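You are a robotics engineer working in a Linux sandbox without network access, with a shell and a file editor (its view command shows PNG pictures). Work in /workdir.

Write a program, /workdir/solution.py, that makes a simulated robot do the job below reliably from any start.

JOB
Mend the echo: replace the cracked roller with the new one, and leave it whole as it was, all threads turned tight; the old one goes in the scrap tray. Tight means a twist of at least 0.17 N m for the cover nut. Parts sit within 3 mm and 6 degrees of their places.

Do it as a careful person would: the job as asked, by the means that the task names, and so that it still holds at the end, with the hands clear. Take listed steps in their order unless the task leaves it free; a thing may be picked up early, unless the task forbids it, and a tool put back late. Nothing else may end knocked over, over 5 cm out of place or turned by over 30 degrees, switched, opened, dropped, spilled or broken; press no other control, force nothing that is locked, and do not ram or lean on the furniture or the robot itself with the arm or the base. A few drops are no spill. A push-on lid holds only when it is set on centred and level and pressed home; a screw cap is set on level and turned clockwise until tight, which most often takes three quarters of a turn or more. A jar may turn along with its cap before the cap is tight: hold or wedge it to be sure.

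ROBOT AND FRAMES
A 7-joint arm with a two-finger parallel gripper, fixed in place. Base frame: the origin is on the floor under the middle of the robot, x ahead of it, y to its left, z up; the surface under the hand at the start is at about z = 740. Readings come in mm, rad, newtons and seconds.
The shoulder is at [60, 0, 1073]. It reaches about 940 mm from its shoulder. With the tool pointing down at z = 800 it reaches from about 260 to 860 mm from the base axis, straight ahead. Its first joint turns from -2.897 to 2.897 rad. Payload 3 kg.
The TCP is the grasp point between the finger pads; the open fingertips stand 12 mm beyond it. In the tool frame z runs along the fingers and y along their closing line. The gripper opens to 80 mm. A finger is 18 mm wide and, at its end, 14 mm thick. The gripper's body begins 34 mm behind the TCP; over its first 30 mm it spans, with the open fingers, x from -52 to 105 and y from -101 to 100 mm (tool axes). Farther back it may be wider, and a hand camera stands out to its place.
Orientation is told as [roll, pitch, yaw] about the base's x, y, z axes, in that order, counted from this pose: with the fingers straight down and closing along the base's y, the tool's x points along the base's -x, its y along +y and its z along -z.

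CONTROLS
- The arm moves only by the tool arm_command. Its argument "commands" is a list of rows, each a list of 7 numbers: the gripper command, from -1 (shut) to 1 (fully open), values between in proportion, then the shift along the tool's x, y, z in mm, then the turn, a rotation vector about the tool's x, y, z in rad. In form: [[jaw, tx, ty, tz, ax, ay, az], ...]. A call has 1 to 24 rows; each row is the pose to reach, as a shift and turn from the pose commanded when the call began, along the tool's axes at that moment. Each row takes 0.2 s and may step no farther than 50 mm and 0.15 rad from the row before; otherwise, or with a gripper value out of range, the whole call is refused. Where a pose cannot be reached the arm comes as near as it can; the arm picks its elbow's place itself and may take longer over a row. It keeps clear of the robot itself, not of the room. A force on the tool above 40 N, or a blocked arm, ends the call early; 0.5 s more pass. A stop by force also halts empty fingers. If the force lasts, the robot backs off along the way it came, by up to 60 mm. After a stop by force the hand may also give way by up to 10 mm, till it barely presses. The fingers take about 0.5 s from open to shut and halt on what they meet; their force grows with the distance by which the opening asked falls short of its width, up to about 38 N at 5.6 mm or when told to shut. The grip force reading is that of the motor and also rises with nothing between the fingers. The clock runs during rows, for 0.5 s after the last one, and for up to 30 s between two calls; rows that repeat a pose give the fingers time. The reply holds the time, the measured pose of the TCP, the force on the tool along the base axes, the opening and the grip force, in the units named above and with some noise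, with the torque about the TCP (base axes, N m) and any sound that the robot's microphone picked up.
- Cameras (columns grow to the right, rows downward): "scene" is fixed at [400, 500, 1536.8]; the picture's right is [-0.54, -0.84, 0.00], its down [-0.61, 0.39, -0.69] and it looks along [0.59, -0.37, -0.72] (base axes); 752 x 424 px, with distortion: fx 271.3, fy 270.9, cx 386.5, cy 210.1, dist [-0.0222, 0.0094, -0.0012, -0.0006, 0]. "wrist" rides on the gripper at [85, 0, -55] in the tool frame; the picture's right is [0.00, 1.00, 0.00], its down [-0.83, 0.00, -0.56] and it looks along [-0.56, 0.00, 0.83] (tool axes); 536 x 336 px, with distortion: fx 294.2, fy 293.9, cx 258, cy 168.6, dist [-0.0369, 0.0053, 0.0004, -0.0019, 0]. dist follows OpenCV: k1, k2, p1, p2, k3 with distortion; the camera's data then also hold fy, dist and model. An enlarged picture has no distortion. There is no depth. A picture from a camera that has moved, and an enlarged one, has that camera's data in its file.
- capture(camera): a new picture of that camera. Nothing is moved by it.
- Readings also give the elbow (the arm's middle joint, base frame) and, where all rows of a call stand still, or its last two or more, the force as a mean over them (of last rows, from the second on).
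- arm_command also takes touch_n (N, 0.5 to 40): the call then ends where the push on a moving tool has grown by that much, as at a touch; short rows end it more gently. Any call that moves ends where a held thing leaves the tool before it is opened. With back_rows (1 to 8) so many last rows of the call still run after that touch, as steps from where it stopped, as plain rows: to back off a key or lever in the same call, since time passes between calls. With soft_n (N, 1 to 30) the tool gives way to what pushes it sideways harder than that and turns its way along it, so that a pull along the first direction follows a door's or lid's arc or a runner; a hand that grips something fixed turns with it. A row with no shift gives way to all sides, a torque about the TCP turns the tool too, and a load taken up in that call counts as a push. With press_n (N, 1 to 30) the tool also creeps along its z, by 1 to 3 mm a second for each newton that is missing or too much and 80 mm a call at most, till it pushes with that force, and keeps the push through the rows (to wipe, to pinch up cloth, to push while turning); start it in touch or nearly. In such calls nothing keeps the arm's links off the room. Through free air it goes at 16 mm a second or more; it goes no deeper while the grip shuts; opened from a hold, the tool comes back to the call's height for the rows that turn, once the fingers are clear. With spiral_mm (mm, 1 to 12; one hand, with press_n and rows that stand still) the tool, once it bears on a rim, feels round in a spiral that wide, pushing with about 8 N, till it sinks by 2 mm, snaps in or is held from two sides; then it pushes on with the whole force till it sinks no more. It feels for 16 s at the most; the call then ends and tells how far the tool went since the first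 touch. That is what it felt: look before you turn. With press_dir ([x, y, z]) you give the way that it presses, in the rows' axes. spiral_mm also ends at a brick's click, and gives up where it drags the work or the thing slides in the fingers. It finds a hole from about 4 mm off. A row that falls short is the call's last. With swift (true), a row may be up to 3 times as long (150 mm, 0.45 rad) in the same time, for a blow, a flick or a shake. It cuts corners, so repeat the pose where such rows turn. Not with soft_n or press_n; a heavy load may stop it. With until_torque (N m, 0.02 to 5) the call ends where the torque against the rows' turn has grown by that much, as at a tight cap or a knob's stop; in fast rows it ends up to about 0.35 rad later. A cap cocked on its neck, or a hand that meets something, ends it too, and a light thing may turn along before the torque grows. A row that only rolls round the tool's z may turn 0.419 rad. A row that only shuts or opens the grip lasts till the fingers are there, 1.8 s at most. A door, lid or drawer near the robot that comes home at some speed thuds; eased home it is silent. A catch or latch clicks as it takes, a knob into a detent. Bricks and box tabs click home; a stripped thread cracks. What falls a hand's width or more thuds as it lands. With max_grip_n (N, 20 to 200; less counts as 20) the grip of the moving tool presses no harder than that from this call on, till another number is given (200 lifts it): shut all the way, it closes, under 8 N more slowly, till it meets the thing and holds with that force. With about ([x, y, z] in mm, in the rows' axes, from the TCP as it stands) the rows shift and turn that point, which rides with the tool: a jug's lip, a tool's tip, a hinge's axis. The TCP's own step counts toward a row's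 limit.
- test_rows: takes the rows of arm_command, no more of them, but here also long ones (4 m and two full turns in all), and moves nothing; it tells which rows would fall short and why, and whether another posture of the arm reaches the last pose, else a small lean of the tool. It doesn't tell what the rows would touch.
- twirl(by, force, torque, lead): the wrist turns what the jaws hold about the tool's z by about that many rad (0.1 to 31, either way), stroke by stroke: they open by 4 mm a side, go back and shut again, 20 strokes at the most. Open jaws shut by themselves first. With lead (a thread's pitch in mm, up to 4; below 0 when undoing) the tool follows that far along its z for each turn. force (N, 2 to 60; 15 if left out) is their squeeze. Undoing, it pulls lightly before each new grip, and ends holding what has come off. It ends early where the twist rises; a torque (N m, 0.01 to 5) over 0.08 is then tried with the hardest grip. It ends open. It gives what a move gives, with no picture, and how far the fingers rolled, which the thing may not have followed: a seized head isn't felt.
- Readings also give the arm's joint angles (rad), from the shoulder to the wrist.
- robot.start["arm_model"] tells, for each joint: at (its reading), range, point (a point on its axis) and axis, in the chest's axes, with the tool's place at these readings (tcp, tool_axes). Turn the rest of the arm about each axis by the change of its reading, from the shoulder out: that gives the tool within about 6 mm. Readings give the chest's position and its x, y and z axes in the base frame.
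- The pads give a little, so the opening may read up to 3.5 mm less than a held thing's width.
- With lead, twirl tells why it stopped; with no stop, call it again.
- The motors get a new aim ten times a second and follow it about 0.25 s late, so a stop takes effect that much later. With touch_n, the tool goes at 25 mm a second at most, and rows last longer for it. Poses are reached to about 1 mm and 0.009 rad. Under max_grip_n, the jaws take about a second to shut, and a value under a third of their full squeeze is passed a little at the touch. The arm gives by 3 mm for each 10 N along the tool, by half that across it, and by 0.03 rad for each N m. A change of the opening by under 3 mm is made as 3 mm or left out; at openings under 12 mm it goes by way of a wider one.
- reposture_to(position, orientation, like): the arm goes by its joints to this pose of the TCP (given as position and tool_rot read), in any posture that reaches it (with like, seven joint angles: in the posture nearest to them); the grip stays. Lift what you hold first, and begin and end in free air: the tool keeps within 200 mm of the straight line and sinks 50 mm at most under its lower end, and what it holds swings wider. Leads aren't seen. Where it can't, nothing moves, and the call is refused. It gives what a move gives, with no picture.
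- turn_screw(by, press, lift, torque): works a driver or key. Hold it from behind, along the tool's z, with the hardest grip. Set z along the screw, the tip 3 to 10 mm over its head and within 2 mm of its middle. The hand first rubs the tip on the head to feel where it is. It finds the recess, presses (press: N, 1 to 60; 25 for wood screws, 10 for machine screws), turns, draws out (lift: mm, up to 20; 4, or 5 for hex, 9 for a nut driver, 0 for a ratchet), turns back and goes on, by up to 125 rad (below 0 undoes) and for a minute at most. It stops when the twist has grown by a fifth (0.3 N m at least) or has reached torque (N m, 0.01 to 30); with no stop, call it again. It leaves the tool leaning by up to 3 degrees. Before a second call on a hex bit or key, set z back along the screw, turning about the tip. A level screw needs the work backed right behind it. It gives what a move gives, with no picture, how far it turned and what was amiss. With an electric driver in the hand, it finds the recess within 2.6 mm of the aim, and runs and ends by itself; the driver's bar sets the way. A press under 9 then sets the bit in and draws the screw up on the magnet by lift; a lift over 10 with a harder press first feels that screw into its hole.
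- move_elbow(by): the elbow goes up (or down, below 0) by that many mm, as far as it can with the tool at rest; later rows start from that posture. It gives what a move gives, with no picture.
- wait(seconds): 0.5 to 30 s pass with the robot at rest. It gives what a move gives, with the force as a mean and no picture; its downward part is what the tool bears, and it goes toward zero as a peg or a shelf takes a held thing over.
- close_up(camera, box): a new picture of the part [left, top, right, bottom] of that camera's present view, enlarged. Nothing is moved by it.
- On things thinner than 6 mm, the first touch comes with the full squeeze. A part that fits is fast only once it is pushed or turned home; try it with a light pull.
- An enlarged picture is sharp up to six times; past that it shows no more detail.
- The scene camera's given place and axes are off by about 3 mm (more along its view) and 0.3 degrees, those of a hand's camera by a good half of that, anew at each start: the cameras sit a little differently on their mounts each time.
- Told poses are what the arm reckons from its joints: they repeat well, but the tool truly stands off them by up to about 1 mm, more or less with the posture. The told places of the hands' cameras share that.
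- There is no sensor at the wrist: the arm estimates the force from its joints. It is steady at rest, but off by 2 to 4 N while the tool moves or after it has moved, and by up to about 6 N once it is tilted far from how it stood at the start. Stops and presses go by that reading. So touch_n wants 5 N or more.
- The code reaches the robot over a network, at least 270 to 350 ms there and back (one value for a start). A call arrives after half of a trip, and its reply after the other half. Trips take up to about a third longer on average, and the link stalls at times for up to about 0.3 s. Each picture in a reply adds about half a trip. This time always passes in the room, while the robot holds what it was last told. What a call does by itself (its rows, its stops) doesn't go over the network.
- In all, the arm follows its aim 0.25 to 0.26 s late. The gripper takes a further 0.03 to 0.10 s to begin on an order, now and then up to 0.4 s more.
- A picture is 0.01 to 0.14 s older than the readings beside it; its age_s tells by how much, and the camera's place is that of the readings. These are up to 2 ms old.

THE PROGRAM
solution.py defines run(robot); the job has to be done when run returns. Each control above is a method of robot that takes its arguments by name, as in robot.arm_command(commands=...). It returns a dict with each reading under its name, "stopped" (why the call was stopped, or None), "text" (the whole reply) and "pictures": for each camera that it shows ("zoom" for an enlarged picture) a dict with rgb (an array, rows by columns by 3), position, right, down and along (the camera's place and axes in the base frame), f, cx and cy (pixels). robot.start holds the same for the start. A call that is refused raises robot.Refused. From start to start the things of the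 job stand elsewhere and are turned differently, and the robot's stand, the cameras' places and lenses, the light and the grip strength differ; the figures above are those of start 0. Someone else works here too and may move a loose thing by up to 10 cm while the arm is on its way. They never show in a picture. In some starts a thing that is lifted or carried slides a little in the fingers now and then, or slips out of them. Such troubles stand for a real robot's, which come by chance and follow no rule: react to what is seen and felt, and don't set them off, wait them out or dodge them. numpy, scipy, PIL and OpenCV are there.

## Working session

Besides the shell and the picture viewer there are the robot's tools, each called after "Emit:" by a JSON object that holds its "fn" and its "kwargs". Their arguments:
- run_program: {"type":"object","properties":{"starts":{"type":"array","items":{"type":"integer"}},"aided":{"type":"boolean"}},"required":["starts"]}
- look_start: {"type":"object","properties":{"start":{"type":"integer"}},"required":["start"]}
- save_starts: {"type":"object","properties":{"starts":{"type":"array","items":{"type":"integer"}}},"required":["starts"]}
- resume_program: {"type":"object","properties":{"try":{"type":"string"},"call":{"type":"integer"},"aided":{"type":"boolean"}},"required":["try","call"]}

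Start 0 reads:
time: 0.0
position: [498.4, -149.7, 1056.9]
tool_rot: [0.0, 0.0, 0.0]
wrist_force: [0.0, 0.0, 0.0]
moment: [0.0, 0.0, 0.0]
gripper_width: 80.1
grasp_force: 0.0
joint angles: [0.136, -0.26, -0.445, 2.368, -0.131, 1.014, -0.227]
elbow: [54.8, -37.0, 1398.0]
chest position: [0.1, -0.1, 1072.9]
chest axes: [[1.0, 0.0, 0.0], [0.0, 1.0, 0.0], [0.0, 0.0, 1.0]]
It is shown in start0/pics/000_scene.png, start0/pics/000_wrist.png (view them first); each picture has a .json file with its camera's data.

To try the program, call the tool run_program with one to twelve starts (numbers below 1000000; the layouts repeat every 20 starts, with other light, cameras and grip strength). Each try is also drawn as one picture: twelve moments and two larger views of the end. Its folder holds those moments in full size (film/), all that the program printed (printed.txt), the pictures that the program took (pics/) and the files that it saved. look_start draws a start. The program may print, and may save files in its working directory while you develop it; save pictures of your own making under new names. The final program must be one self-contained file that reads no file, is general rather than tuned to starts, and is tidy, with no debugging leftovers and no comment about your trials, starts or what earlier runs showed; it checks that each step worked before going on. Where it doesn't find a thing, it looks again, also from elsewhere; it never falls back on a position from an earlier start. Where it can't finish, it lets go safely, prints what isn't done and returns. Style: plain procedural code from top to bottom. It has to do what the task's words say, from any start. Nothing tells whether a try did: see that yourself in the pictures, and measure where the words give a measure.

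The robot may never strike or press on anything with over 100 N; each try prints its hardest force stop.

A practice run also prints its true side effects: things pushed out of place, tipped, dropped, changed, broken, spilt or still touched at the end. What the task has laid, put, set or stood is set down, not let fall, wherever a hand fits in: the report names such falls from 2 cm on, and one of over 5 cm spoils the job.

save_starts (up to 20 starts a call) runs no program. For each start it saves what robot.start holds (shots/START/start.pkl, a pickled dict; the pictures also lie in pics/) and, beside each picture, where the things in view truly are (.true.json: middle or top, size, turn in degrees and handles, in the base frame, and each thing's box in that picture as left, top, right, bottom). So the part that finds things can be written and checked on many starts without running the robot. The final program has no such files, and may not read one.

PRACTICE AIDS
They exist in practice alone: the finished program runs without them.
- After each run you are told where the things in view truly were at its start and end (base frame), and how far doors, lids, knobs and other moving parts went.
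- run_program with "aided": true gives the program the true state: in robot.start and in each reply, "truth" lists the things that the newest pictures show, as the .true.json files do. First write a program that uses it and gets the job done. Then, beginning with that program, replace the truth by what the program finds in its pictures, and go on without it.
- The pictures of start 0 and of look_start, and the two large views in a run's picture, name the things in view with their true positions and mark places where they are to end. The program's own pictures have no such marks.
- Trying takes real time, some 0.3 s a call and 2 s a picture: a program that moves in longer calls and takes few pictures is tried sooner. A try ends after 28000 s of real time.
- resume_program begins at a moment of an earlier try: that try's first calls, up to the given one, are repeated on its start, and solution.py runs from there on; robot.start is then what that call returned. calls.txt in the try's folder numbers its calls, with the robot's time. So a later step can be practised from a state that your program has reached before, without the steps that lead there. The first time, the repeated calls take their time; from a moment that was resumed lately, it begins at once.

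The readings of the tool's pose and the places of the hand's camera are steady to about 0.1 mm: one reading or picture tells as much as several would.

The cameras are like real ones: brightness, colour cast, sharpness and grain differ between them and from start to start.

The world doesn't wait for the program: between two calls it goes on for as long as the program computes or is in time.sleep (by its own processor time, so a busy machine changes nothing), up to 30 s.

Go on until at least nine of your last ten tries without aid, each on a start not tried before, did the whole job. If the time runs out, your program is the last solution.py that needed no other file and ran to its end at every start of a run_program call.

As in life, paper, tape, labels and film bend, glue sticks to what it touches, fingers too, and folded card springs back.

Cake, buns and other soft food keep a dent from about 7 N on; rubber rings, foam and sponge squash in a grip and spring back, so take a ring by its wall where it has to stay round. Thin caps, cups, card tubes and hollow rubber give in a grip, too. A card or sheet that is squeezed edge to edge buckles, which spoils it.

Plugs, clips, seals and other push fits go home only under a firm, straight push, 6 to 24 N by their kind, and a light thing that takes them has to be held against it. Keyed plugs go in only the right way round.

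```bash
cd /workdir; ls -laR . | head -50; cat start0/pics/*.json; nproc; free -g; python3 -c "import cv2, numpy, scipy; print(cv2.__version__, numpy.__version__, scipy.__version__)"
```

```text
.:
total 16
drwxr-xr-x  4 agent agent 4096 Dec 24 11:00 .
drwxr-xr-x 22 root  root  4096 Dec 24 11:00 ..
drwxr-xr-x  2 agent agent 4096 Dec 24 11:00 pics
drwxr-xr-x  3 agent agent 4096 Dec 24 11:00 start0

./pics:
total 8
drwxr-xr-x 2 agent agent 4096 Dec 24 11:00 .
drwxr-xr-x 4 agent agent 4096 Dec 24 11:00 ..

./start0:
total 12
drwxr-xr-x 3 agent agent 4096 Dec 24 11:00 .
drwxr-xr-x 4 agent agent 4096 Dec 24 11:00 ..
drwxr-xr-x 2 agent agent 4096 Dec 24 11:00 pics

./start0/pics:
total 616
drwxr-xr-x 2 agent agent   4096 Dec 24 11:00 .
drwxr-xr-x 3 agent agent   4096 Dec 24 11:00 ..
-rw-r--r-- 1 agent agent    277 Jan  1  1970 000_scene.json
-rw-r--r-- 1 agent agent 377910 Jan  1  1970 000_scene.png
-rw-r--r-- 1 agent agent    274 Jan  1  1970 000_wrist.json
-rw-r--r-- 1 agent agent 233148 Jan  1  1970 000_wrist.png
{"position": [400.0, 500.0, 1536.8], "right": [-0.5372, -0.8434, 0.0], "down": [-0.6067, 0.3864, -0.6947], "along": [0.5859, -0.3732, -0.7193], "f": 271.3, "cx": 386.5, "cy": 210.1, "fy": 270.9, "dist": [-0.0222, 0.0094, -0.0012, -0.0006, 0], "model": "radial", "age_s": 0.085}{"position": [413.6, -149.6, 1112.0], "right": [0.0005, 1.0, -0.0012], "down": [0.8274, 0.0003, 0.5615], "along": [0.5615, -0.0012, -0.8275], "f": 294.2, "cx": 258.0, "cy": 168.6, "fy": 293.9, "dist": [-0.0369, 0.0053, 0.0004, -0.0019, 0], "model": "radial", "age_s": 0.076}2
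               total        used        free      shared  buff/cache   available
Mem:               3           0           3           0           0           3
Swap:              0           0           0
4.12.0 2.3.5 1.16.1
```

View /workdir/start0/pics/000_scene.png

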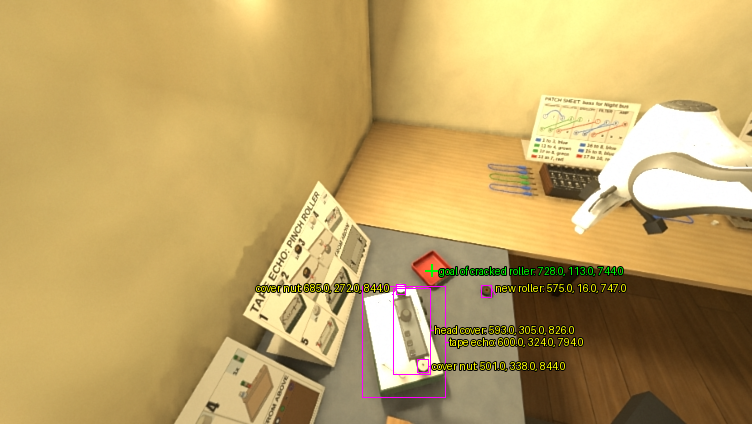

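View /workdir/start0/pics/000_wrist.png

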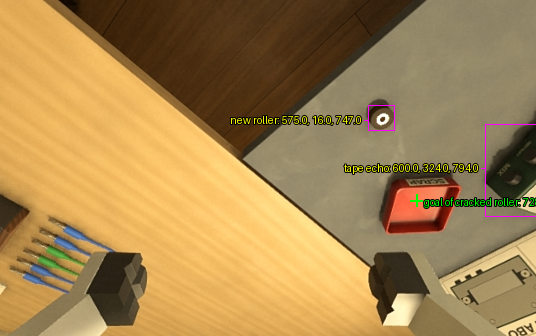

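Emit:
{"fn": "save_starts", "kwargs": {"starts": [0,1,2,3,4,5,6,7,8,9,10,11,12,13,14,15,16,17,18,19]}}

```text
shots/0: start.pkl, pics/000_scene.true.json, pics/000_wrist.true.json
shots/1: start.pkl, pics/000_scene.true.json, pics/000_wrist.true.json
shots/2: start.pkl, pics/000_scene.true.json, pics/000_wrist.true.json
shots/3: start.pkl, pics/000_scene.true.json, pics/000_wrist.true.json
shots/4: start.pkl, pics/000_scene.true.json, pics/000_wrist.true.json
shots/5: start.pkl, pics/000_scene.true.json, pics/000_wrist.true.json
shots/6: start.pkl, pics/000_scene.true.json, pics/000_wrist.true.json
shots/7: start.pkl, pics/000_scene.true.json, pics/000_wrist.true.json
shots/8: start.pkl, pics/000_scene.true.json, pics/000_wrist.true.json
shots/9: start.pkl, pics/000_scene.true.json, pics/000_wrist.true.json
shots/10: start.pkl, pics/000_scene.true.json, pics/000_wrist.true.json
shots/11: start.pkl, pics/000_scene.true.json, pics/000_wrist.true.json
shots/12: start.pkl, pics/000_scene.true.json, pics/000_wrist.true.json
shots/13: start.pkl, pics/000_scene.true.json, pics/000_wrist.true.json
shots/14: start.pkl, pics/000_scene.true.json, pics/000_wrist.true.json
shots/15: start.pkl, pics/000_scene.true.json, pics/000_wrist.true.json
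shots/16: start.pkl, pics/000_scene.true.json, pics/000_wrist.true.json
shots/17: start.pkl, pics/000_scene.true.json, pics/000_wrist.true.json
shots/18: start.pkl, pics/000_scene.true.json, pics/000_wrist.true.json
shots/19: start.pkl, pics/000_scene.true.json, pics/000_wrist.true.json
```

```bash
cd /workdir; ls -R shots | head -30; cat shots/0/pics/*.true.json; python3 -c "
import pickle
d=pickle.load(open('shots/0/start.pkl','rb'))
for k,v in d.items():
    if k!='pictures': print(k,repr(v))
for k,v in d['pictures'].items(): print(k,{a:(b if a!='rgb' else b.shape) for a,b in v.items()})
"
```

```text
shots:
0
1
10
11
12
13
14
15
16
17
18
19
2
3
4
5
6
7
8
9

shots/0:
pics
start.pkl

shots/0/pics:
000_scene.json
000_scene.png
000_scene.true.json
{"time_s": 0.0, "things": [{"name": "tape echo", "centre": [600.0, 324.0, 794.0], "size": [240.0, 171.0, 107.0], "yaw": -20.0, "tilt": 0, "foot_top_z": [740.0, 847.0], "box": [362, 286, 445, 397]}, {"name": "new roller", "centre": [575.0, 16.0, 747.0], "size": [31.0, 31.0, 14.0], "yaw": 74.0, "tilt": 0, "foot_top_z": [740.0, 754.0], "box": [481, 285, 491, 297]}, {"name": "head cover", "centre": [593.0, 305.0, 826.0], "size": [220.0, 50.0, 20.0], "yaw": -20.0, "tilt": 0, "foot_top_z": [816.0, 836.0], "box": [393, 288, 430, 374]}, {"name": "cover nut", "centre": [501.0, 338.0, 844.0], "size": [24.0, 24.0, 15.0], "yaw": -20.0, "tilt": 0, "foot_top_z": [836.0, 851.0], "box": [417, 359, 428, 372]}, {"name": "cover nut", "centre": [685.0, 272.0, 844.0], "size": [24.0, 24.0, 15.0], "yaw": -20.0, "tilt": 0, "foot_top_z": [836.0, 851.0], "box": [396, 284, 405, 294]}, {"name": "scrap tray", "top": [728.0, 113.0, 744.0], "size": [90.0, 90.0], "yaw": -87.0}]}{"time_s": 0.0, "things": [{"name": "tape echo", "centre": [600.0, 324.0, 794.0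], "size": [240.0, 171.0, 107.0], "yaw": -20.0, "tilt": 0, "foot_top_z": [740.0, 847.0], "box": [485, 124, 540, 216]}, {"name": "new roller", "centre": [575.0, 16.0, 747.0], "size": [31.0, 31.0, 14.0], "yaw": 74.0, "tilt": 0, "foot_top_z": [740.0, 754.0], "box": [368, 105, 394, 130]}, {"name": "head cover", "centre": [593.0, 305.0, 826.0], "size": [220.0, 50.0, 20.0], "yaw": -20.0, "tilt": 0, "foot_top_z": [816.0, 836.0]}, {"name": "cover nut", "centre": [501.0, 338.0, 844.0], "size": [24.0, 24.0, 15.0], "yaw": -20.0, "tilt": 0, "foot_top_z": [836.0, 851.0]}, {"name": "cover nut", "centre": [685.0, 272.0, 844.0], "size": [24.0, 24.0, 15.0], "yaw": -20.0, "tilt": 0, "foot_top_z": [836.0, 851.0]}, {"name": "scrap tray", "top": [728.0, 113.0, 744.0], "size": [90.0, 90.0], "yaw": -87.0}]}stopped None
text 'time: 0.0\nposition: [498.4, -149.7, 1056.9]\ntool_rot: [0.0, 0.0, 0.0]\nwrist_force: [0.0, 0.0, 0.0]\nmoment: [0.0, 0.0, 0.0]\ngripper_width: 80.1\ngrasp_force: 0.0\njoint angles: [0.136, -0.26, -0.445, 2.368, -0.131, 1.014, -0.227]\nelbow: [54.8, -37.0, 1398.0]\nchest position: [0.1, -0.1, 1072.9]\nchest axes: [[1.0, 0.0, 0.0], [0.0, 1.0, 0.0], [0.0, 0.0, 1.0]]'
time 0.0
position [498.4, -149.7, 1056.9]
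tool_rot [0.0, 0.0, 0.0]
wrist_force [0.0, 0.0, 0.0]
moment [0.0, 0.0, 0.0]
gripper_width 80.1
grasp_force 0.0
joint angles [0.136, -0.26, -0.445, 2.368, -0.131, 1.014, -0.227]
elbow [54.8, -37.0, 1398.0]
chest position [0.1, -0.1, 1072.9]
chest axes [[1.0, 0.0, 0.0], [0.0, 1.0, 0.0], [0.0, 0.0, 1.0]]
arm_model {'at': [0.13614, -0.26058, -0.44593, 2.36754, -0.13107, 1.01491, -0.22707], 'range': [[-2.86234, 2.86234], [-1.72788, 1.72788], [-2.86234, 2.86234], [0.10472, 3.03687], [-2.86234, 2.86234], [-0.57596, 3.12414], [-3.64774, 2.07694]], 'point': [[60.0, 0.0, 0.0], [60.0, 0.0, 0.0], [-20.7, -11.0, 305.3], [55.4, -36.5, 324.5], [412.7, -130.2, 191.0], [412.7, -130.2, 191.0], [498.4, -149.9, 84.0]], 'axis': [[0.0, 0.0, 1.0], [-0.1356, 0.9908, 0.0], [-0.2553, -0.035, 0.9662], [0.2905, 0.9504, 0.1111], [0.8272, -0.191, -0.5284], [0.2251, 0.9743, 0.0001], [-0.0008, 0.0003, -1.0]], 'slides': [False, False, False, False, False, False, False], 'tcp': [498.3, -149.9, -16.0], 'tool_axes': [[-1.0, -0.0001, 0.0008], [-0.0001, 1.0, 0.0003], [-0.0008, 0.0003, -1.0]]}
scene {'position': array([ 400. ,  500. , 1536.8]), 'right': array([-0.5372, -0.8434,  0.    ]), 'down': array([-0.6067,  0.3864, -0.6947]), 'along': array([ 0.5859, -0.3732, -0.7193]), 'f': 271.3, 'cx': 386.5, 'cy': 210.1, 'fy': 270.9, 'dist': array([-0.0222,  0.0094, -0.0012, -0.0006,  0.    ]), 'model': 'radial', 'age_s': 0.085, 'rgb': (424, 752, 3)}
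wrist {'position': array([ 413.6, -149.6, 1112. ]), 'right': array([ 5.0e-04,  1.0e+00, -1.2e-03]), 'down': array([8.274e-01, 3.000e-04, 5.615e-01]), 'along': array([ 0.5615, -0.0012, -0.8275]), 'f': 294.2, 'cx': 258.0, 'cy': 168.6, 'fy': 293.9, 'dist': array([-0.0369,  0.0053,  0.0004, -0.0019,  0.    ]), 'model': 'radial', 'age_s': 0.076, 'rgb': (336, 536, 3)}
```

```bash
cd /workdir; python3 -c "
import pickle, json, numpy as np, cv2
ims=[]
for s in range(20):
    d=pickle.load(open(f'shots/{s}/start.pkl','rb'))
    t=json.load(open(f'shots/{s}/pics/000_scene.true.json'))
    print(s,d['position'],d['tool_rot'],d['pictures']['scene']['position'],d['pictures']['scene']['along'])
    for x in t['things']: print('    ',x['name'],x.get('centre',x.get('top')),x['size'],x['yaw'])
    ims.append(d['pictures']['scene']['rgb'][:,:,::-1])
for k in range(2):
    g=np.vstack([np.hstack(ims[k*10+2*i:k*10+2*i+2]) for i in range(5)])
    cv2.imwrite(f'pics/scenes{k}.jpg',g)
"
```

```text
0 [498.4, -149.7, 1056.9] [0.0, 0.0, 0.0] [ 400.   500.  1536.8] [ 0.5859 -0.3732 -0.7193]
     tape echo [600.0, 324.0, 794.0] [240.0, 171.0, 107.0] -20.0
     new roller [575.0, 16.0, 747.0] [31.0, 31.0, 14.0] 74.0
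     head cover [593.0, 305.0, 826.0] [220.0, 50.0, 20.0] -20.0
     cover nut [501.0, 338.0, 844.0] [24.0, 24.0, 15.0] -20.0
     cover nut [685.0, 272.0, 844.0] [24.0, 24.0, 15.0] -20.0
     scrap tray [728.0, 113.0, 744.0] [90.0, 90.0] -87.0
1 [439.0, 207.7, 1057.9] [0.0, -0.003, 0.002] [ 220.  -500.  1376.8] [ 0.6772  0.5436 -0.4959]
     tape echo [631.0, 260.0, 794.0] [240.0, 171.0, 107.0] -34.0
     new roller [574.0, 113.0, 747.0] [31.0, 31.0, 14.0] -79.0
     head cover [620.0, 244.0, 826.0] [220.0, 50.0, 20.0] -34.0
     cover nut [539.0, 299.0, 844.0] [24.0, 24.0, 15.0] -34.0
     cover nut [701.0, 189.0, 844.0] [24.0, 24.0, 15.0] -34.0
     scrap tray [799.0, 99.0, 744.0] [90.0, 90.0] -45.0
     caddy [293.0, 434.0, 766.0] [228.0, 276.0, 52.0] -45.0
2 [417.6, -163.1, 1134.4] [0.002, 0.002, 0.0] [  50.  -650.  1376.7] [ 0.0038  0.8696 -0.4937]
     tape echo [621.0, 154.0, 794.0] [240.0, 171.0, 107.0] -44.0
     new roller [504.0, 99.0, 747.0] [31.0, 31.0, 14.0] -32.0
     head cover [607.0, 140.0, 826.0] [220.0, 50.0, 20.0] -44.0
     cover nut [537.0, 209.0, 844.0] [24.0, 24.0, 15.0] -44.0
     cover nut [677.0, 72.0, 844.0] [24.0, 24.0, 15.0] -44.0
     scrap tray [799.0, 28.0, 744.0] [90.0, 90.0] -45.0
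3 [396.5, 63.2, 1057.2] [0.001, 0.0, 0.0] [  50.   500.  1376.8] [ 0.5494 -0.6209 -0.5591]
     tape echo [528.0, 130.0, 794.0] [240.0, 171.0, 107.0] -52.0
     new roller [676.0, 237.0, 747.0] [31.0, 31.0, 14.0] 88.0
     head cover [512.0, 118.0, 826.0] [220.0, 50.0, 20.0] -52.0
     cover nut [452.0, 195.0, 844.0] [24.0, 24.0, 15.0] -52.0
     cover nut [573.0, 41.0, 844.0] [24.0, 24.0, 15.0] -52.0
     scrap tray [799.0, 99.0, 744.0] [90.0, 90.0] -45.0
4 [467.1, -102.7, 1055.7] [0.0, 0.0, -0.002] [  50.   500.  1376.8] [ 0.2007 -0.7014 -0.6839]
     tape echo [585.0, 65.0, 794.0] [240.0, 171.0, 107.0] -52.0
     new roller [657.0, 274.0, 747.0] [31.0, 31.0, 14.0] -77.0
     head cover [570.0, 53.0, 826.0] [220.0, 50.0, 20.0] -52.0
     cover nut [509.0, 130.0, 844.0] [24.0, 24.0, 15.0] -52.0
     cover nut [630.0, -24.0, 844.0] [24.0, 24.0, 15.0] -52.0
     scrap tray [749.0, 196.0, 744.0] [90.0, 90.0] 141.0
5 [351.1, 435.2, 1033.6] [-0.002, 0.0, 0.0] [  50.  -650.  1536.8] [ 0.0711  0.8933 -0.4438]
     tape echo [616.0, 295.0, 794.0] [240.0, 171.0, 107.0] -45.0
     new roller [509.0, 153.0, 747.0] [31.0, 31.0, 14.0] 70.0
     head cover [602.0, 282.0, 826.0] [220.0, 50.0, 20.0] -45.0
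     cover nut [533.0, 351.0, 844.0] [24.0, 24.0, 15.0] -45.0
     cover nut [671.0, 212.0, 844.0] [24.0, 24.0, 15.0] -45.0
     scrap tray [834.0, 134.0, 744.0] [90.0, 90.0] -45.0
     caddy [328.0, 470.0, 766.0] [228.0, 276.0, 52.0] -45.0
     head cleaner bottle [304.0, 679.0, 780.0] [30.0, 30.0, 80.0] -45.0Traceback (most recent call last):
  File "<string>", line 8, in <module>
    for x in t['things']: print('    ',x['name'],x.get('centre',x.get('top')),x['size'],x['yaw'])
                                                                              ~^^^^^^^^
KeyError: 'size'
```

View /workdir/pics/scenes0.jpg

```text
The path /workdir/pics/scenes0.jpg does not exist. Please provide a valid path.
```

```bash
cd /workdir; python3 -c "
import pickle, json, numpy as np, cv2
ims=[]
for s in range(20):
    d=pickle.load(open(f'shots/{s}/start.pkl','rb'))
    t=json.load(open(f'shots/{s}/pics/000_scene.true.json'))
    if s>4:
      print(s,d['position'],d['pictures']['scene']['position'],d['pictures']['scene']['along'])
      print('   ',' | '.join(f\"{x['name']} {x.get('centre',x.get('top'))} {x.get('yaw')}\" if 'size' in x else str(x) for x in t['things'] if x['name'] not in ('head cover','cover nut')))
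    ims.append(d['pictures']['scene']['rgb'][:,:,::-1])
for k in range(2):
    g=np.vstack([np.hstack(ims[k*10+2*i:k*10+2*i+2]) for i in range(5)])
    cv2.imwrite(f'pics/scenes{k}.jpg',g)
"
```

```text
5 [351.1, 435.2, 1033.6] [  50.  -650.  1536.8] [ 0.0711  0.8933 -0.4438]
    tape echo [616.0, 295.0, 794.0] -45.0 | new roller [509.0, 153.0, 747.0] 70.0 | scrap tray [834.0, 134.0, 744.0] -45.0 | caddy [328.0, 470.0, 766.0] -45.0 | head cleaner bottle [304.0, 679.0, 780.0] -45.0 | {'name': 'duster', 'centre': [163.0, 666.0, 756.0], 'corners': [[38.0, 684.0, 746.0], [169.0, 541.0, 741.0], [268.0, 704.0, 759.0], [185.0, 761.0, 746.0]], 'top_z': 793.0, 'own_corners': [[71.0, 738.0, 742.0], [91.0, 634.0, 741.0], [169.0, 541.0, 741.0], [215.0, 709.0, 741.0]], 'lies_open': 0.29, 'box': [368, 220, 408, 248]} | swab tube [223.0, 767.0, 780.0] -45.0
6 [424.8, 163.5, 1027.4] [  50.   650.  1376.8] [ 0.1678 -0.629  -0.7591]
    tape echo [536.0, 388.0, 794.0] -1.0 | new roller [564.0, 141.0, 747.0] -152.0 | scrap tray [693.0, 205.0, 744.0] -45.0 | scrap tray [693.0, 205.0, 753.0] -45.0
7 [386.7, 314.9, 1036.3] [  50.   650.  1376.8] [ 0.5876 -0.6349 -0.5017]
    tape echo [461.0, 182.0, 794.0] -42.0 | new roller [331.0, 336.0, 747.0] -138.0 | scrap tray [533.0, 371.0, 744.0] 173.0 | scrap tray [533.0, 371.0, 753.0] 173.0 | caddy [222.0, 505.0, 766.0] -45.0
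8 [401.7, -62.0, 1056.8] [  50.   500.  1376.7] [ 0.8689 -0.1416 -0.4743]
    tape echo [661.0, 388.0, 794.0] -67.0 | new roller [471.0, 246.0, 747.0] 109.0 | cracked roller [657.0, 347.0, 811.0] -67.0 | scrap tray [785.0, 184.0, 744.0] 16.0
9 [406.5, 313.4, 1027.2] [ 220.  -500.  1376.8] [-0.3984  0.576  -0.7138]
    tape echo [525.0, 142.0, 794.0] -42.0 | new roller [617.0, 290.0, 747.0] 86.0 | scrap tray [522.0, 387.0, 744.0] 138.0 | scrap tray [522.0, 387.0, 753.0] 138.0 | caddy [222.0, 505.0, 766.0] -45.0
10 [429.4, -104.7, 1066.7] [ 220.   650.  1376.8] [ 0.5986 -0.5797 -0.5529]
    tape echo [545.0, 135.0, 794.0] -24.0 | new roller [442.0, 293.0, 747.0] -52.0 | scrap tray [799.0, 28.0, 744.0] -45.0
11 [412.1, -118.9, 1064.0] [  50.  -650.  1376.8] [-0.0926  0.8795 -0.4668]
    tape echo [490.0, 226.0, 794.0] -42.0 | new roller [370.0, 405.0, 747.0] 34.0 | cracked roller [504.0, 187.0, 811.0] -42.0 | scrap tray [693.0, 134.0, 744.0] -45.0
12 [409.4, 50.2, 1088.3] [  50.  -650.  1376.8] [ 0.4454  0.8044 -0.3932]
    tape echo [590.0, 407.0, 794.0] -44.0 | new roller [388.0, 383.0, 747.0] 180.0 | cracked roller [602.0, 368.0, 811.0] -44.0 | scrap tray [764.0, 276.0, 744.0] -45.0
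13 [487.3, 190.6, 1065.1] [  50.  -500.  1536.8] [ 0.3119  0.7878 -0.5311]
    tape echo [586.0, 143.0, 794.0] -37.0 | new roller [434.0, 279.0, 747.0] 34.0 | scrap tray [765.0, 20.0, 744.0] 148.0 | caddy [293.0, 363.0, 766.0] -45.0 | echo leaflet [824.0, 280.0, 873.0] -52.0
14 [374.6, 307.7, 1128.7] [ 220.  -500.  1536.8] [ 0.7459  0.5451 -0.3828]
    tape echo [586.0, 262.0, 794.0] -36.0 | new roller [451.0, 146.0, 747.0] -24.0 | scrap tray [774.0, 109.0, 744.0] -79.0 | caddy [328.0, 399.0, 766.0] -45.0
15 [374.2, 28.6, 1131.1] [ 220.   650.  1376.8] [-0.0799 -0.7363 -0.6719]
    tape echo [465.0, 279.0, 794.0] -33.0 | new roller [457.0, 21.0, 747.0] 147.0 | scrap tray [577.0, 42.0, 744.0] -28.0 | scrap tray [577.0, 42.0, 753.0] -28.0
16 [414.5, 282.7, 1051.7] [  50.   500.  1376.8] [ 0.5515 -0.3882 -0.7383]
    tape echo [546.0, 460.0, 794.0] -9.0 | new roller [311.0, 418.0, 747.0] -81.0 | scrap tray [424.0, 238.0, 744.0] -76.0 | scrap tray [424.0, 238.0, 753.0] -76.0
17 [313.4, 344.0, 1112.5] [  50.   650.  1376.8] [ 0.389  -0.5061 -0.7697]
    tape echo [178.0, 459.0, 794.0] 46.0 | new roller [-28.0, 510.0, 747.0] -169.0 | scrap tray [395.0, 585.0, 744.0] 0.0 | scrap tray [395.0, 585.0, 753.0] 0.0
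18 [190.8, 468.3, 1063.7] [ 400.   650.  1376.8] [-0.173  -0.3796 -0.9088]
    tape echo [542.0, 448.0, 794.0] -47.0 | new roller [369.0, 410.0, 747.0] 36.0 | scrap tray [656.0, 134.0, 744.0] 25.0 | caddy [257.0, 540.0, 766.0] -45.0 | head cleaner bottle [233.0, 750.0, 780.0] -45.0 | {'name': 'duster', 'centre': [92.0, 737.0, 756.0], 'corners': [[-33.0, 755.0, 746.0], [98.0, 612.0, 741.0], [198.0, 774.0, 759.0], [114.0, 832.0, 746.0]], 'top_z': 793.0, 'own_corners': [[1.0, 809.0, 742.0], [21.0, 704.0, 741.0], [98.0, 612.0, 741.0], [144.0, 780.0, 741.0]], 'lies_open': 0.29, 'box': [501, 272, 632, 395]}
19 [429.8, 225.2, 1092.2] [ 400.   650.  1536.8] [-0.0517 -0.5932 -0.8034]
    tape echo [743.0, 233.0, 794.0] -50.0 | new roller [454.0, 199.0, 747.0] 30.0 | scrap tray [580.0, 93.0, 744.0] 106.0 | scrap tray [580.0, 93.0, 753.0] 106.0 | caddy [293.0, 434.0, 766.0] -45.0
```

View /workdir/pics/scenes0.jpg

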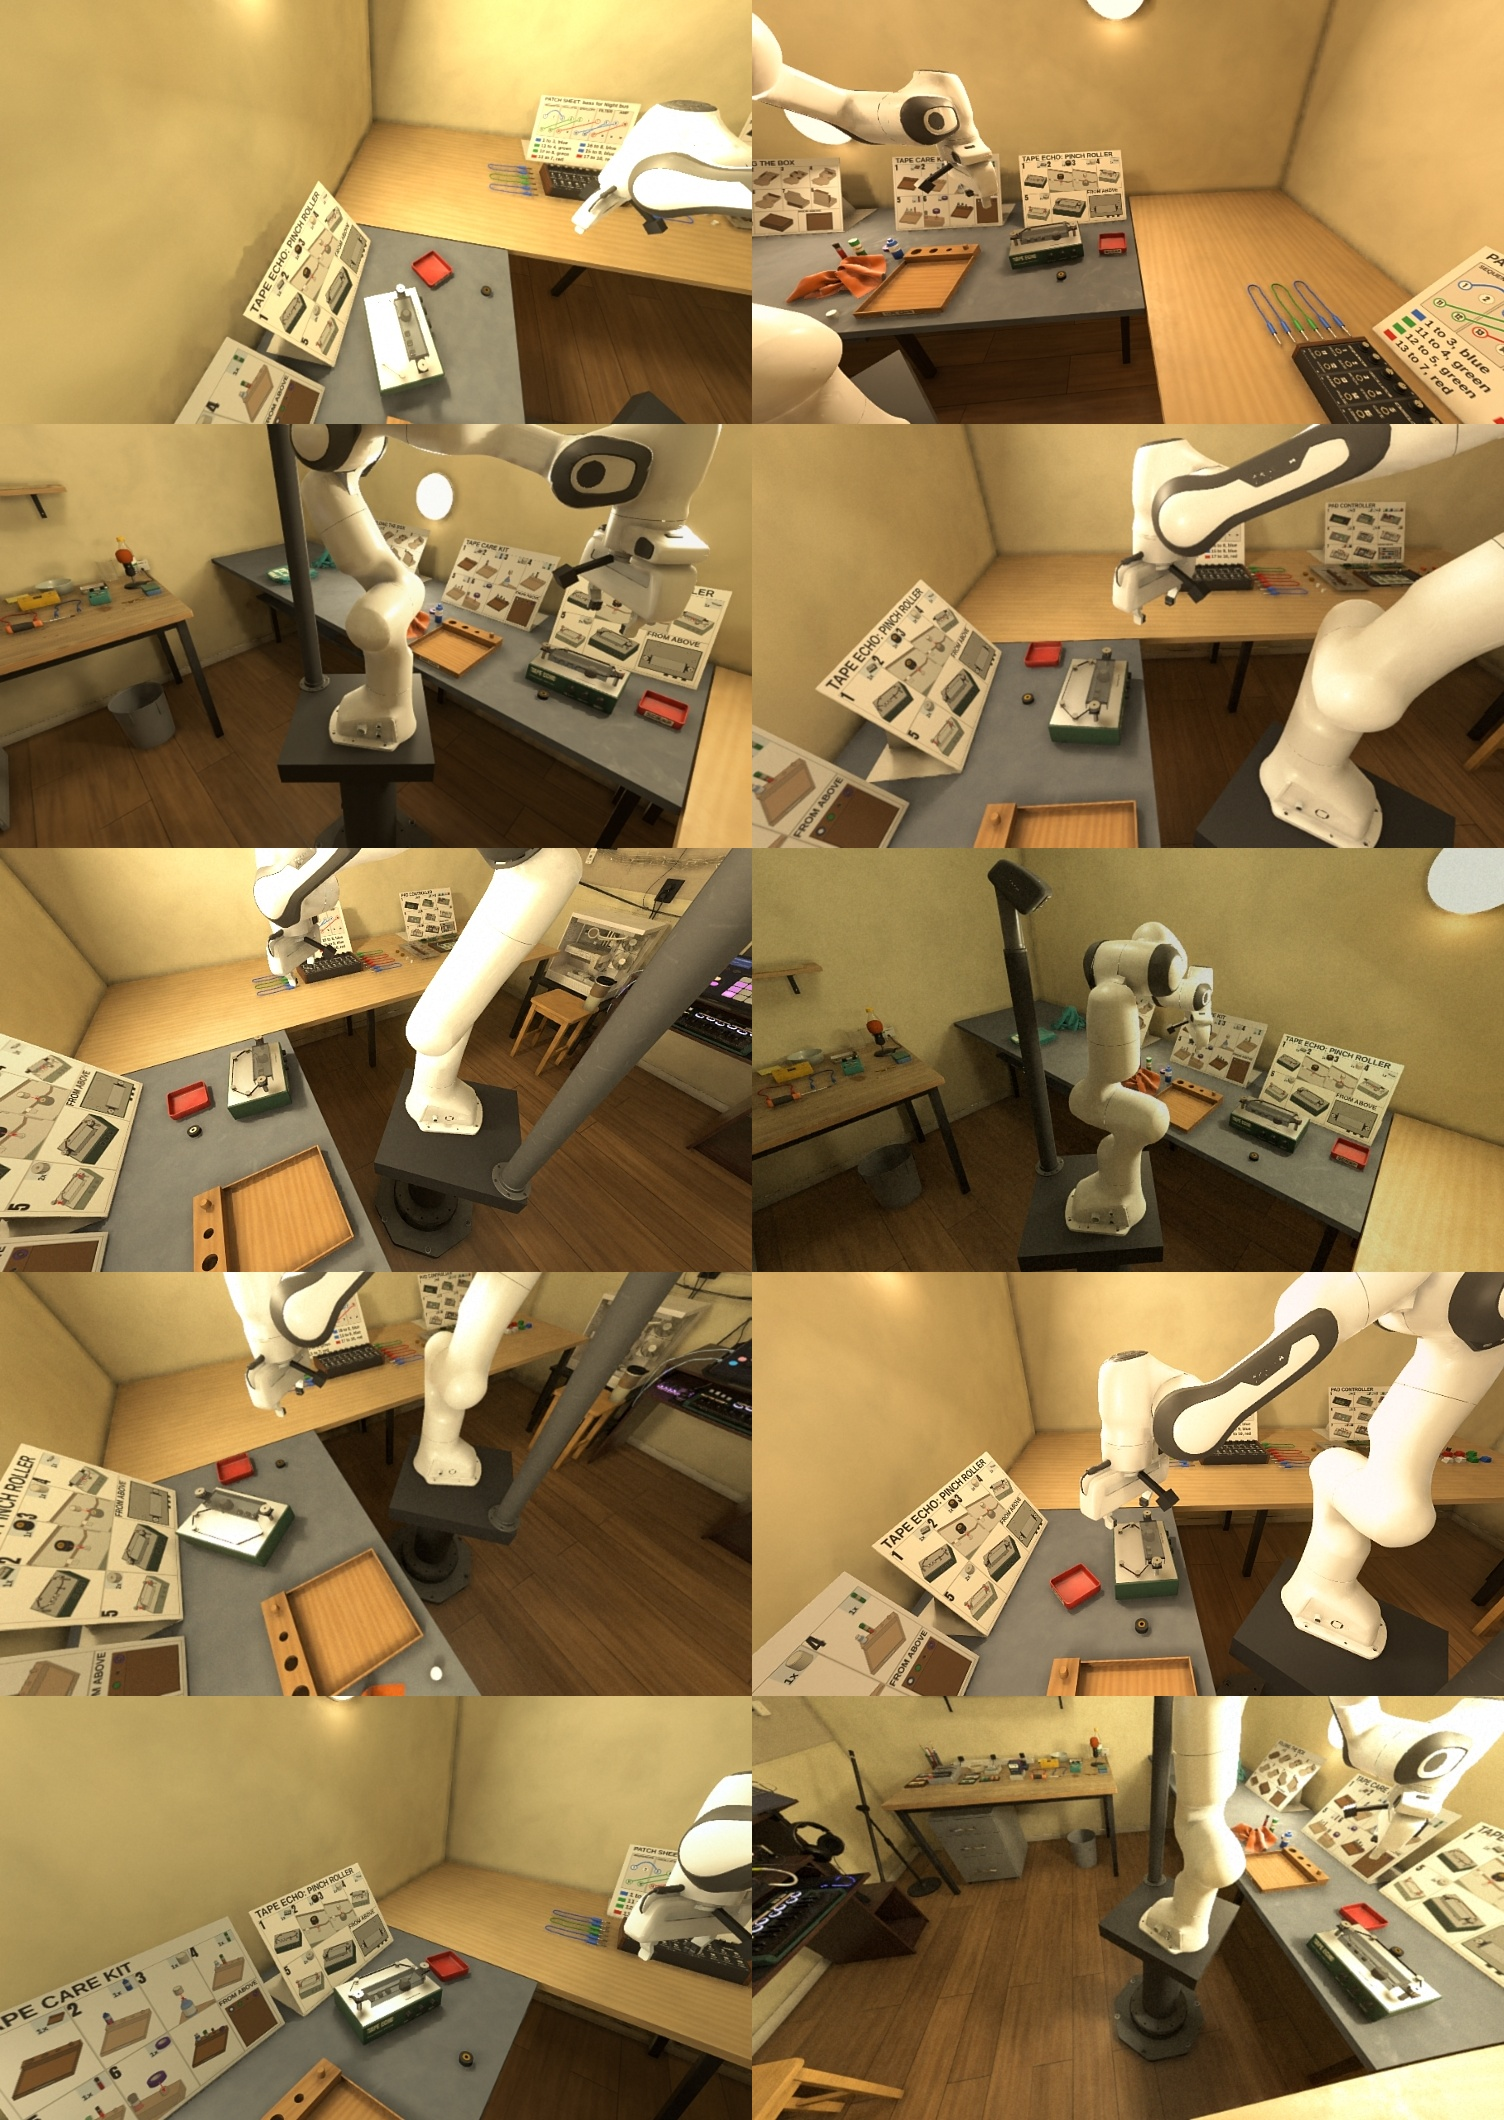

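View /workdir/pics/scenes1.jpg

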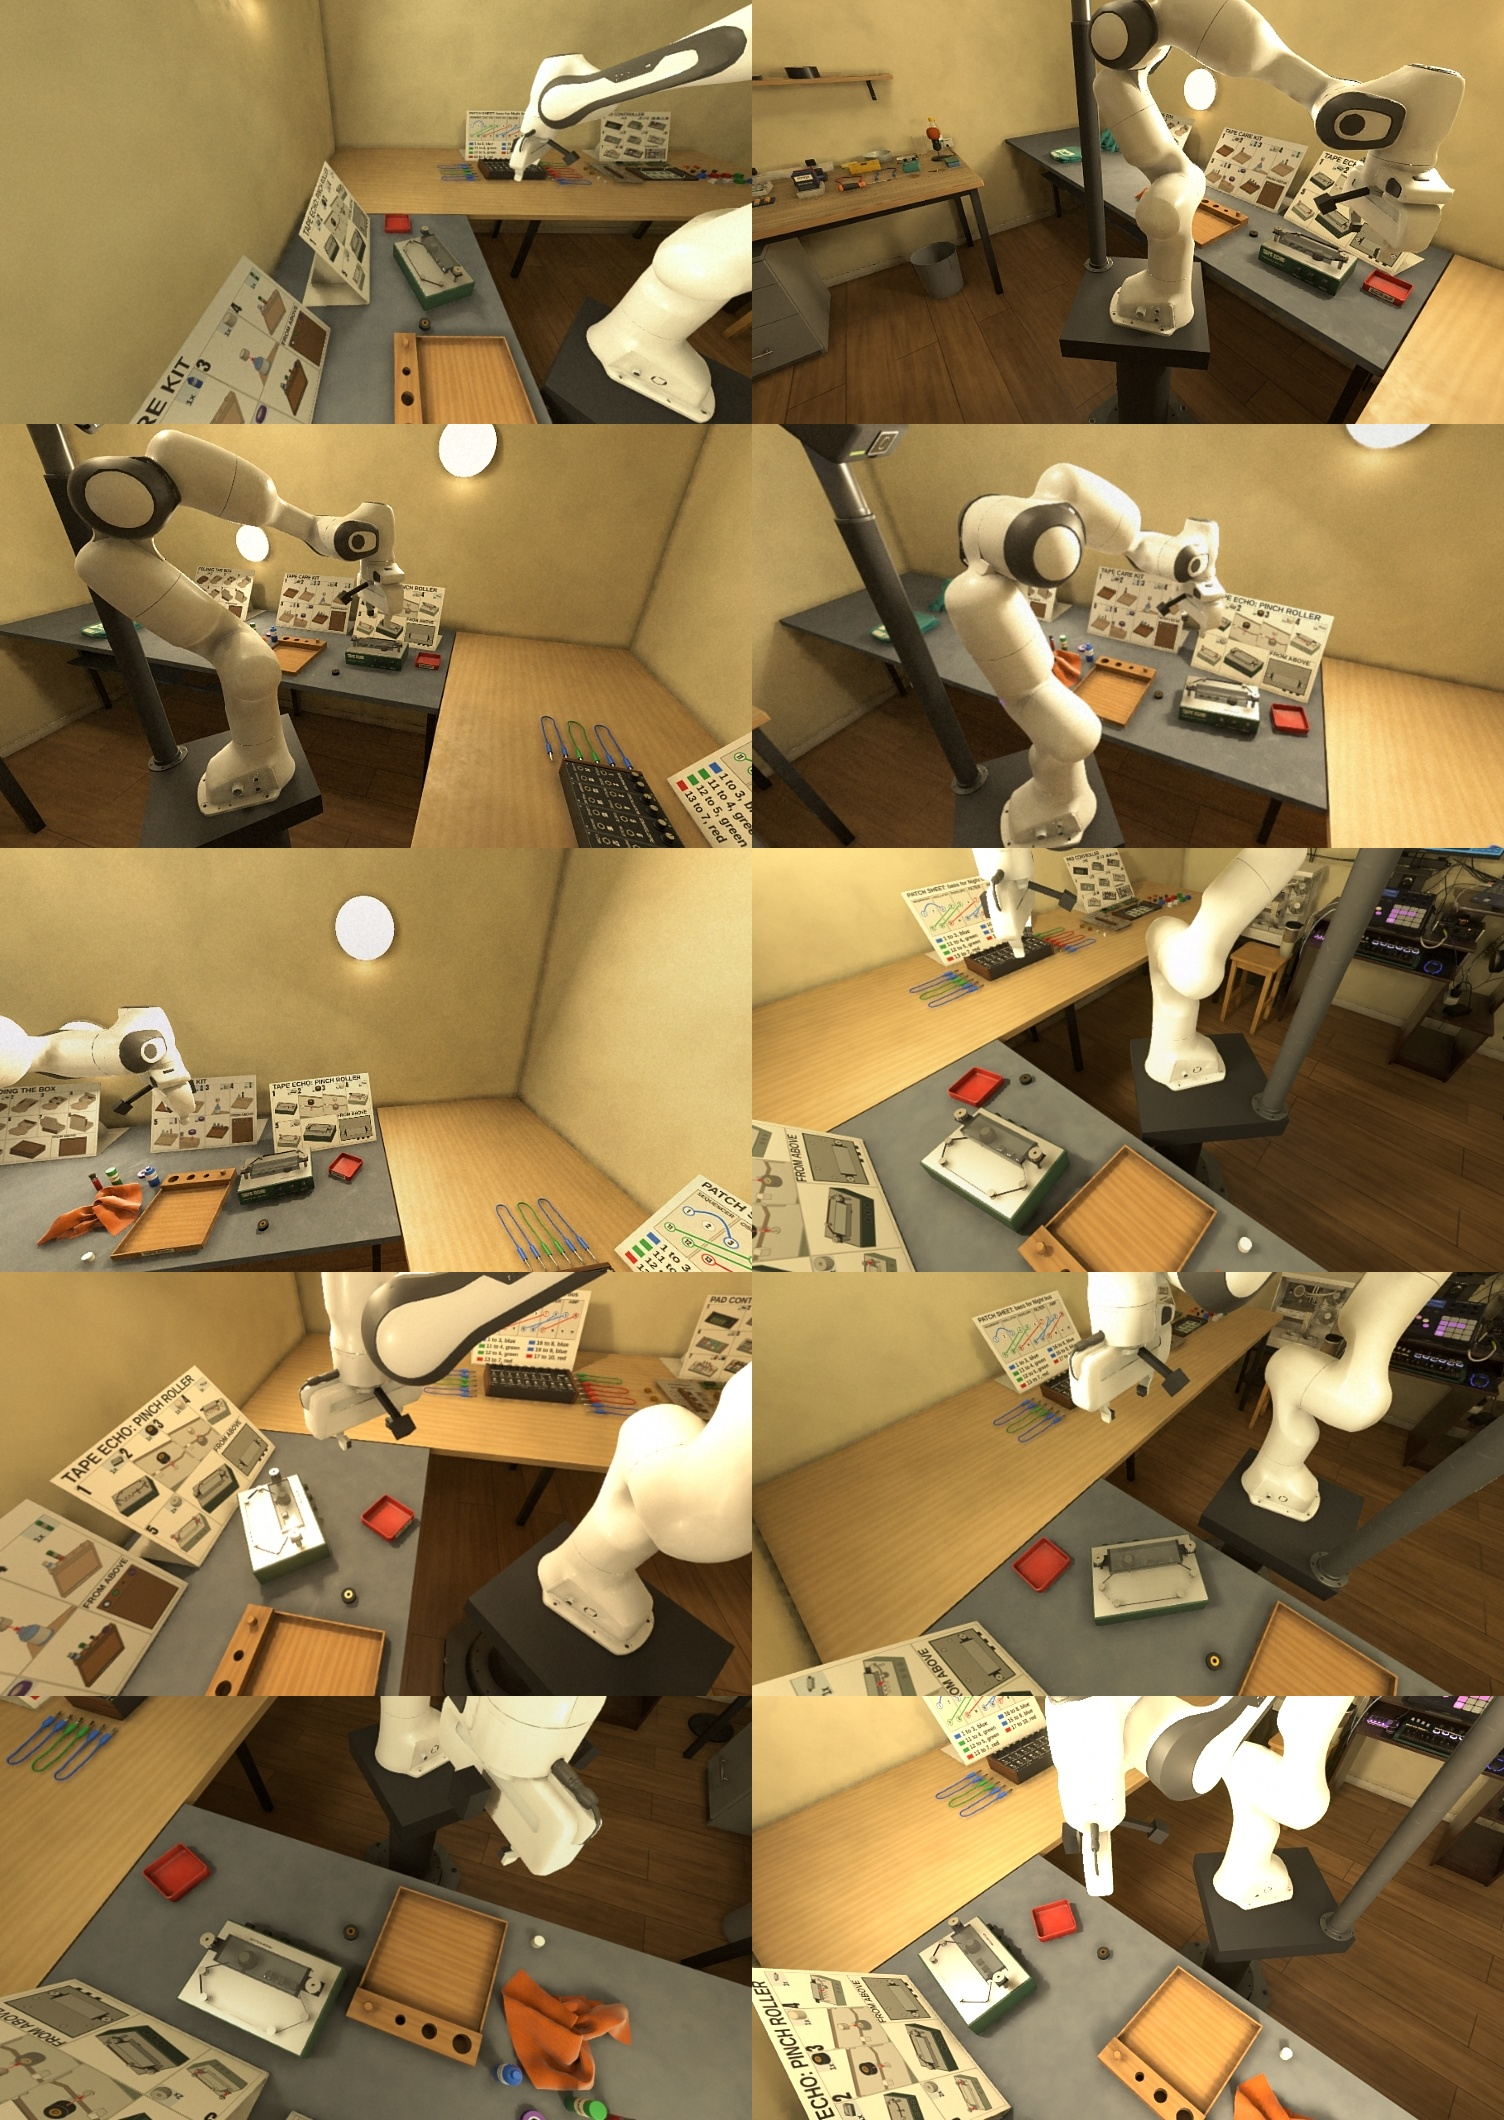

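```bash
mkdir -p /workdir/dev; cd /workdir; cat > dev/base.py <<'EOF'
import numpy as np, cv2, pickle
from scipy.spatial.transform import Rotation as Rot
R0 = np.diag([-1.0, 1.0, -1.0])
class S: pass
st = S()
def rot_of(rpy): return Rot.from_euler('xyz', rpy).as_matrix() @ R0
def note(r):
    st.r = r
    if 'position' in r:
        st.p = np.array(r['position'], float); st.R = rot_of(r['tool_rot'])
    return r
def short(r):
    return f"t={r.get('time')} p={r.get('position')} rot={r.get('tool_rot')} F={r.get('wrist_force')} M={r.get('moment')} w={r.get('gripper_width')} g={r.get('grasp_force')} stop={r.get('stopped')}"
def move(robot, p, R=None, jaw=None, step=40, astep=0.14, hold=0, **kw):
    if R is None: R = st.R
    if jaw is not None: st.jaw = jaw
    p = np.array(p, float)
    while True:
        d = st.R.T @ (p - st.p); a = Rot.from_matrix(st.R.T @ R).as_rotvec()
        n = int(max(1, np.ceil(np.linalg.norm(d)/step), np.ceil(np.linalg.norm(a)/astep)))
        m = min(n, 24-hold)
        rows = [[st.jaw, *(d*i/n), *(a*i/n)] for i in range(1, m+1)]
        if m == n: rows += [rows[-1]]*hold
        r = note(robot.arm_command(commands=[[float(x) for x in q] for q in rows], **kw))
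        if m == n or r['stopped']: return r
def down(yaw, pitch=0.0):
    return Rot.from_euler('z', yaw).as_matrix() @ Rot.from_euler('y', pitch).as_matrix() @ R0
def begin(robot):
    note(robot.start); st.jaw = 1.0
def thing(r, name):
    return [t for t in r['truth'] if t['name'] == name]
EOF
cat dev/base.py > solution.py; cat >> solution.py <<'EOF'
def run(robot):
    begin(robot)
    print(robot.start['truth'])
    r = robot.close_up(camera='scene', box=[260,140,385,230]); print(r['text']); print(r.keys())
    e = thing(robot.start,'tape echo')[0]
    c = np.array(e['centre']); yaw = np.radians(e['yaw'])
    ex = np.array([np.cos(yaw), np.sin(yaw),0]); ey = np.array([-np.sin(yaw), np.cos(yaw),0])
    # look at leaflet and echo from the front
    r = move(robot, c + [0,0,250] - 80*ey, down(yaw+np.pi/2, -0.4)); print(r['text']); print(r.keys(), r['pictures'].keys())
    robot.capture(camera='wrist')
    robot.close_up(camera='wrist', box=[134,0,402,168])
    robot.close_up(camera='wrist', box=[134,120,402,288])
    r = move(robot, c + [0,0,150] - 80*ey, down(yaw+np.pi/2)); print(short(r))
    robot.capture(camera='wrist')
    robot.close_up(camera='wrist', box=[0,40,268,208])
    robot.close_up(camera='wrist', box=[268,40,536,208])
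    r = move(robot, c + [0,0,170] - 10*ey, down(yaw+np.pi/2, 0.5)); print(short(r))
    robot.capture(camera='wrist')
    robot.close_up(camera='wrist', box=[0,40,268,208])
    robot.close_up(camera='wrist', box=[268,40,536,208])
EOF
```

```text
(no output)
```

Emit:
{"fn": "run_program", "kwargs": {"starts": [1], "aided": true}}

```text
start 1: the program ran to its end; ended at 11 s after 13 calls; force stops 0; side effects: none; picture: runs/002_start1/film.png
truly, at the start (base frame, mm): tape echo middle [631.0, 260.0, 794.0], turned -34.0 degrees; new roller middle [574.0, 113.0, 747.0], turned -79.0 degrees; head cover middle [620.0, 244.0, 826.0], turned -34.0 degrees; cover nut middle [539.0, 299.0, 844.0], turned -34.0 degrees; cover nut middle [701.0, 189.0, 844.0], turned -34.0 degrees; scrap tray top [799.0, 99.0, 744.0], turned -45.0 degrees; caddy middle [293.0, 434.0, 766.0], turned -45.0 degrees
truly, at the end (base frame, mm): tape echo middle [631.0, 260.0, 794.0], turned -34.0 degrees; new roller middle [574.0, 113.0, 747.0], turned -79.0 degrees; head cover middle [620.0, 244.0, 826.0], turned -34.0 degrees; cover nut middle [539.0, 299.0, 844.0], turned -34.0 degrees; cover nut middle [701.0, 189.0, 844.0], turned -34.0 degrees; scrap tray top [799.0, 99.0, 744.0], turned -45.0 degrees; echo leaflet middle [874.0, 389.0, 873.0], turned -41.0 degrees; scrap tray middle [799.0, 99.0, 753.0], turned -45.0 degrees; caddy middle [293.0, 434.0, 766.0], turned -45.0 degrees
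[{'name': 'tape echo', 'centre': [631.0, 260.0, 794.0], 'size': [240.0, 171.0, 107.0], 'yaw': -34.0, 'tilt': 0, 'foot_top_z': [740.0, 847.0]}, {'name': 'new roller', 'centre': [574.0, 113.0, 747.0], 'size': [31.0, 31.0, 14.0], 'yaw': -79.0, 'tilt': 0, 'foot_top_z': [740.0, 754.0]}, {'name': 'head cover', 'centre': [620.0, 244.0, 826.0], 'size': [220.0, 50.0, 20.0], 'yaw': -34.0, 'tilt': 0, 'foot_top_z': [816.0, 836.0]}, {'name': 'cover nut', 'centre': [539.0, 299.0, 844.0], 'size': [24.0, 24.0, 15.0], 'yaw': -34.0, 'tilt': 0, 'foot_top_z': [836.0, 851.0]}, {'name': 'cover nut', 'centre': [701.0, 189.0, 844.0], 'size': [24.0, 24.0, 15.0], 'yaw': -34.0, 'tilt': 0, 'foot_top_z': [836.0, 851.0]}, {'name': 'scrap tray', 'top': [799.0, 99.0, 744.0], 'size': [90.0, 90.0], 'yaw': -45.0}, {'name': 'caddy', 'centre': [293.0, 434.0, 766.0], 'size': [228.0, 276.0, 52.0], 'yaw': -45.0, 'tilt': 0, 'foot_top_z': [740.0, 792.0]}]
4.65 times; it has an f, cx and cy of its own
dict_keys(['stopped', 'text', '4.65 times; it has an f, cx and cy of its own', 'truth', 'pictures'])
time: 2.9
position: [586.9, 193.7, 1044.5]
tool_rot: [0.004, -0.403, 0.979]
wrist_force: [1.1, 0.4, 0.6]
moment: [-0.17, -0.01, -0.06]
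gripper_width: 80.0
grasp_force: 0.0
joint angles: [0.574, -0.054, -0.257, 2.302, 0.415, 0.609, -0.972]
elbow: [124.1, 16.9, 1392.9]
joints allow a turn about the tool's z of: [2.967, -2.618]
chest position: [0.1, -0.0, 1073.0]
chest axes: [[1.0, 0.0, 0.0], [0.0, 1.0, 0.0], [0.0, 0.0, 1.0]]
dict_keys(['stopped', 'text', 'time', 'position', 'tool_rot', 'wrist_force', 'moment', 'gripper_width', 'grasp_force', 'joint angles', 'elbow', "joints allow a turn about the tool's z of", 'chest position', 'chest axes', 'truth', 'pictures']) dict_keys([])
t=6.0 p=[586.2, 193.1, 943.7] rot=[-0.002, 0.002, 0.974] F=[-0.3, -1.2, -0.6] M=[0.2, -0.19, -0.06] w=80.0 g=0.0 stop=None
t=9.3 p=[626.1, 251.9, 964.1] rot=[0.0, 0.501, 0.973] F=[-1.3, -2.1, -1.8] M=[0.22, -0.25, 0.0] w=80.0 g=0.1 stop=None
```

```bash
cd /workdir; ls -R runs/002_start1 | head -60; cat runs/002_start1/calls.txt
```

```text
runs/002_start1:
calls.txt
film
film.png
pics
printed.txt
solution.py

runs/002_start1/film:
00_0s.png
01_0s.png
02_0s.png
03_6s.png
04_6s.png
05_6s.png
06_6s.png
07_6s.png
08_6s.png
09_11s.png
10_11s.png
11_11s.png

runs/002_start1/pics:
000_scene.json
000_scene.png
000_wrist.json
000_wrist.png
001_zoom.json
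001_zoom.png
003_wrist.json
003_wrist.png
004_zoom.json
004_zoom.png
005_zoom.json
005_zoom.png
008_wrist.json
008_wrist.png
009_zoom.json
009_zoom.png
010_zoom.json
010_zoom.png
012_wrist.json
012_wrist.png
013_zoom.json
013_zoom.png
014_zoom.json
014_zoom.png
1 0.2 s close_up
2 2.9 s arm_command
3 3.2 s capture
4 3.8 s close_up
5 4.3 s close_up
6 6.0 s arm_command
7 6.3 s capture
8 6.9 s close_up
9 7.4 s close_up
10 9.3 s arm_command
11 9.8 s capture
12 10.4 s close_up
13 10.9 s close_up
```

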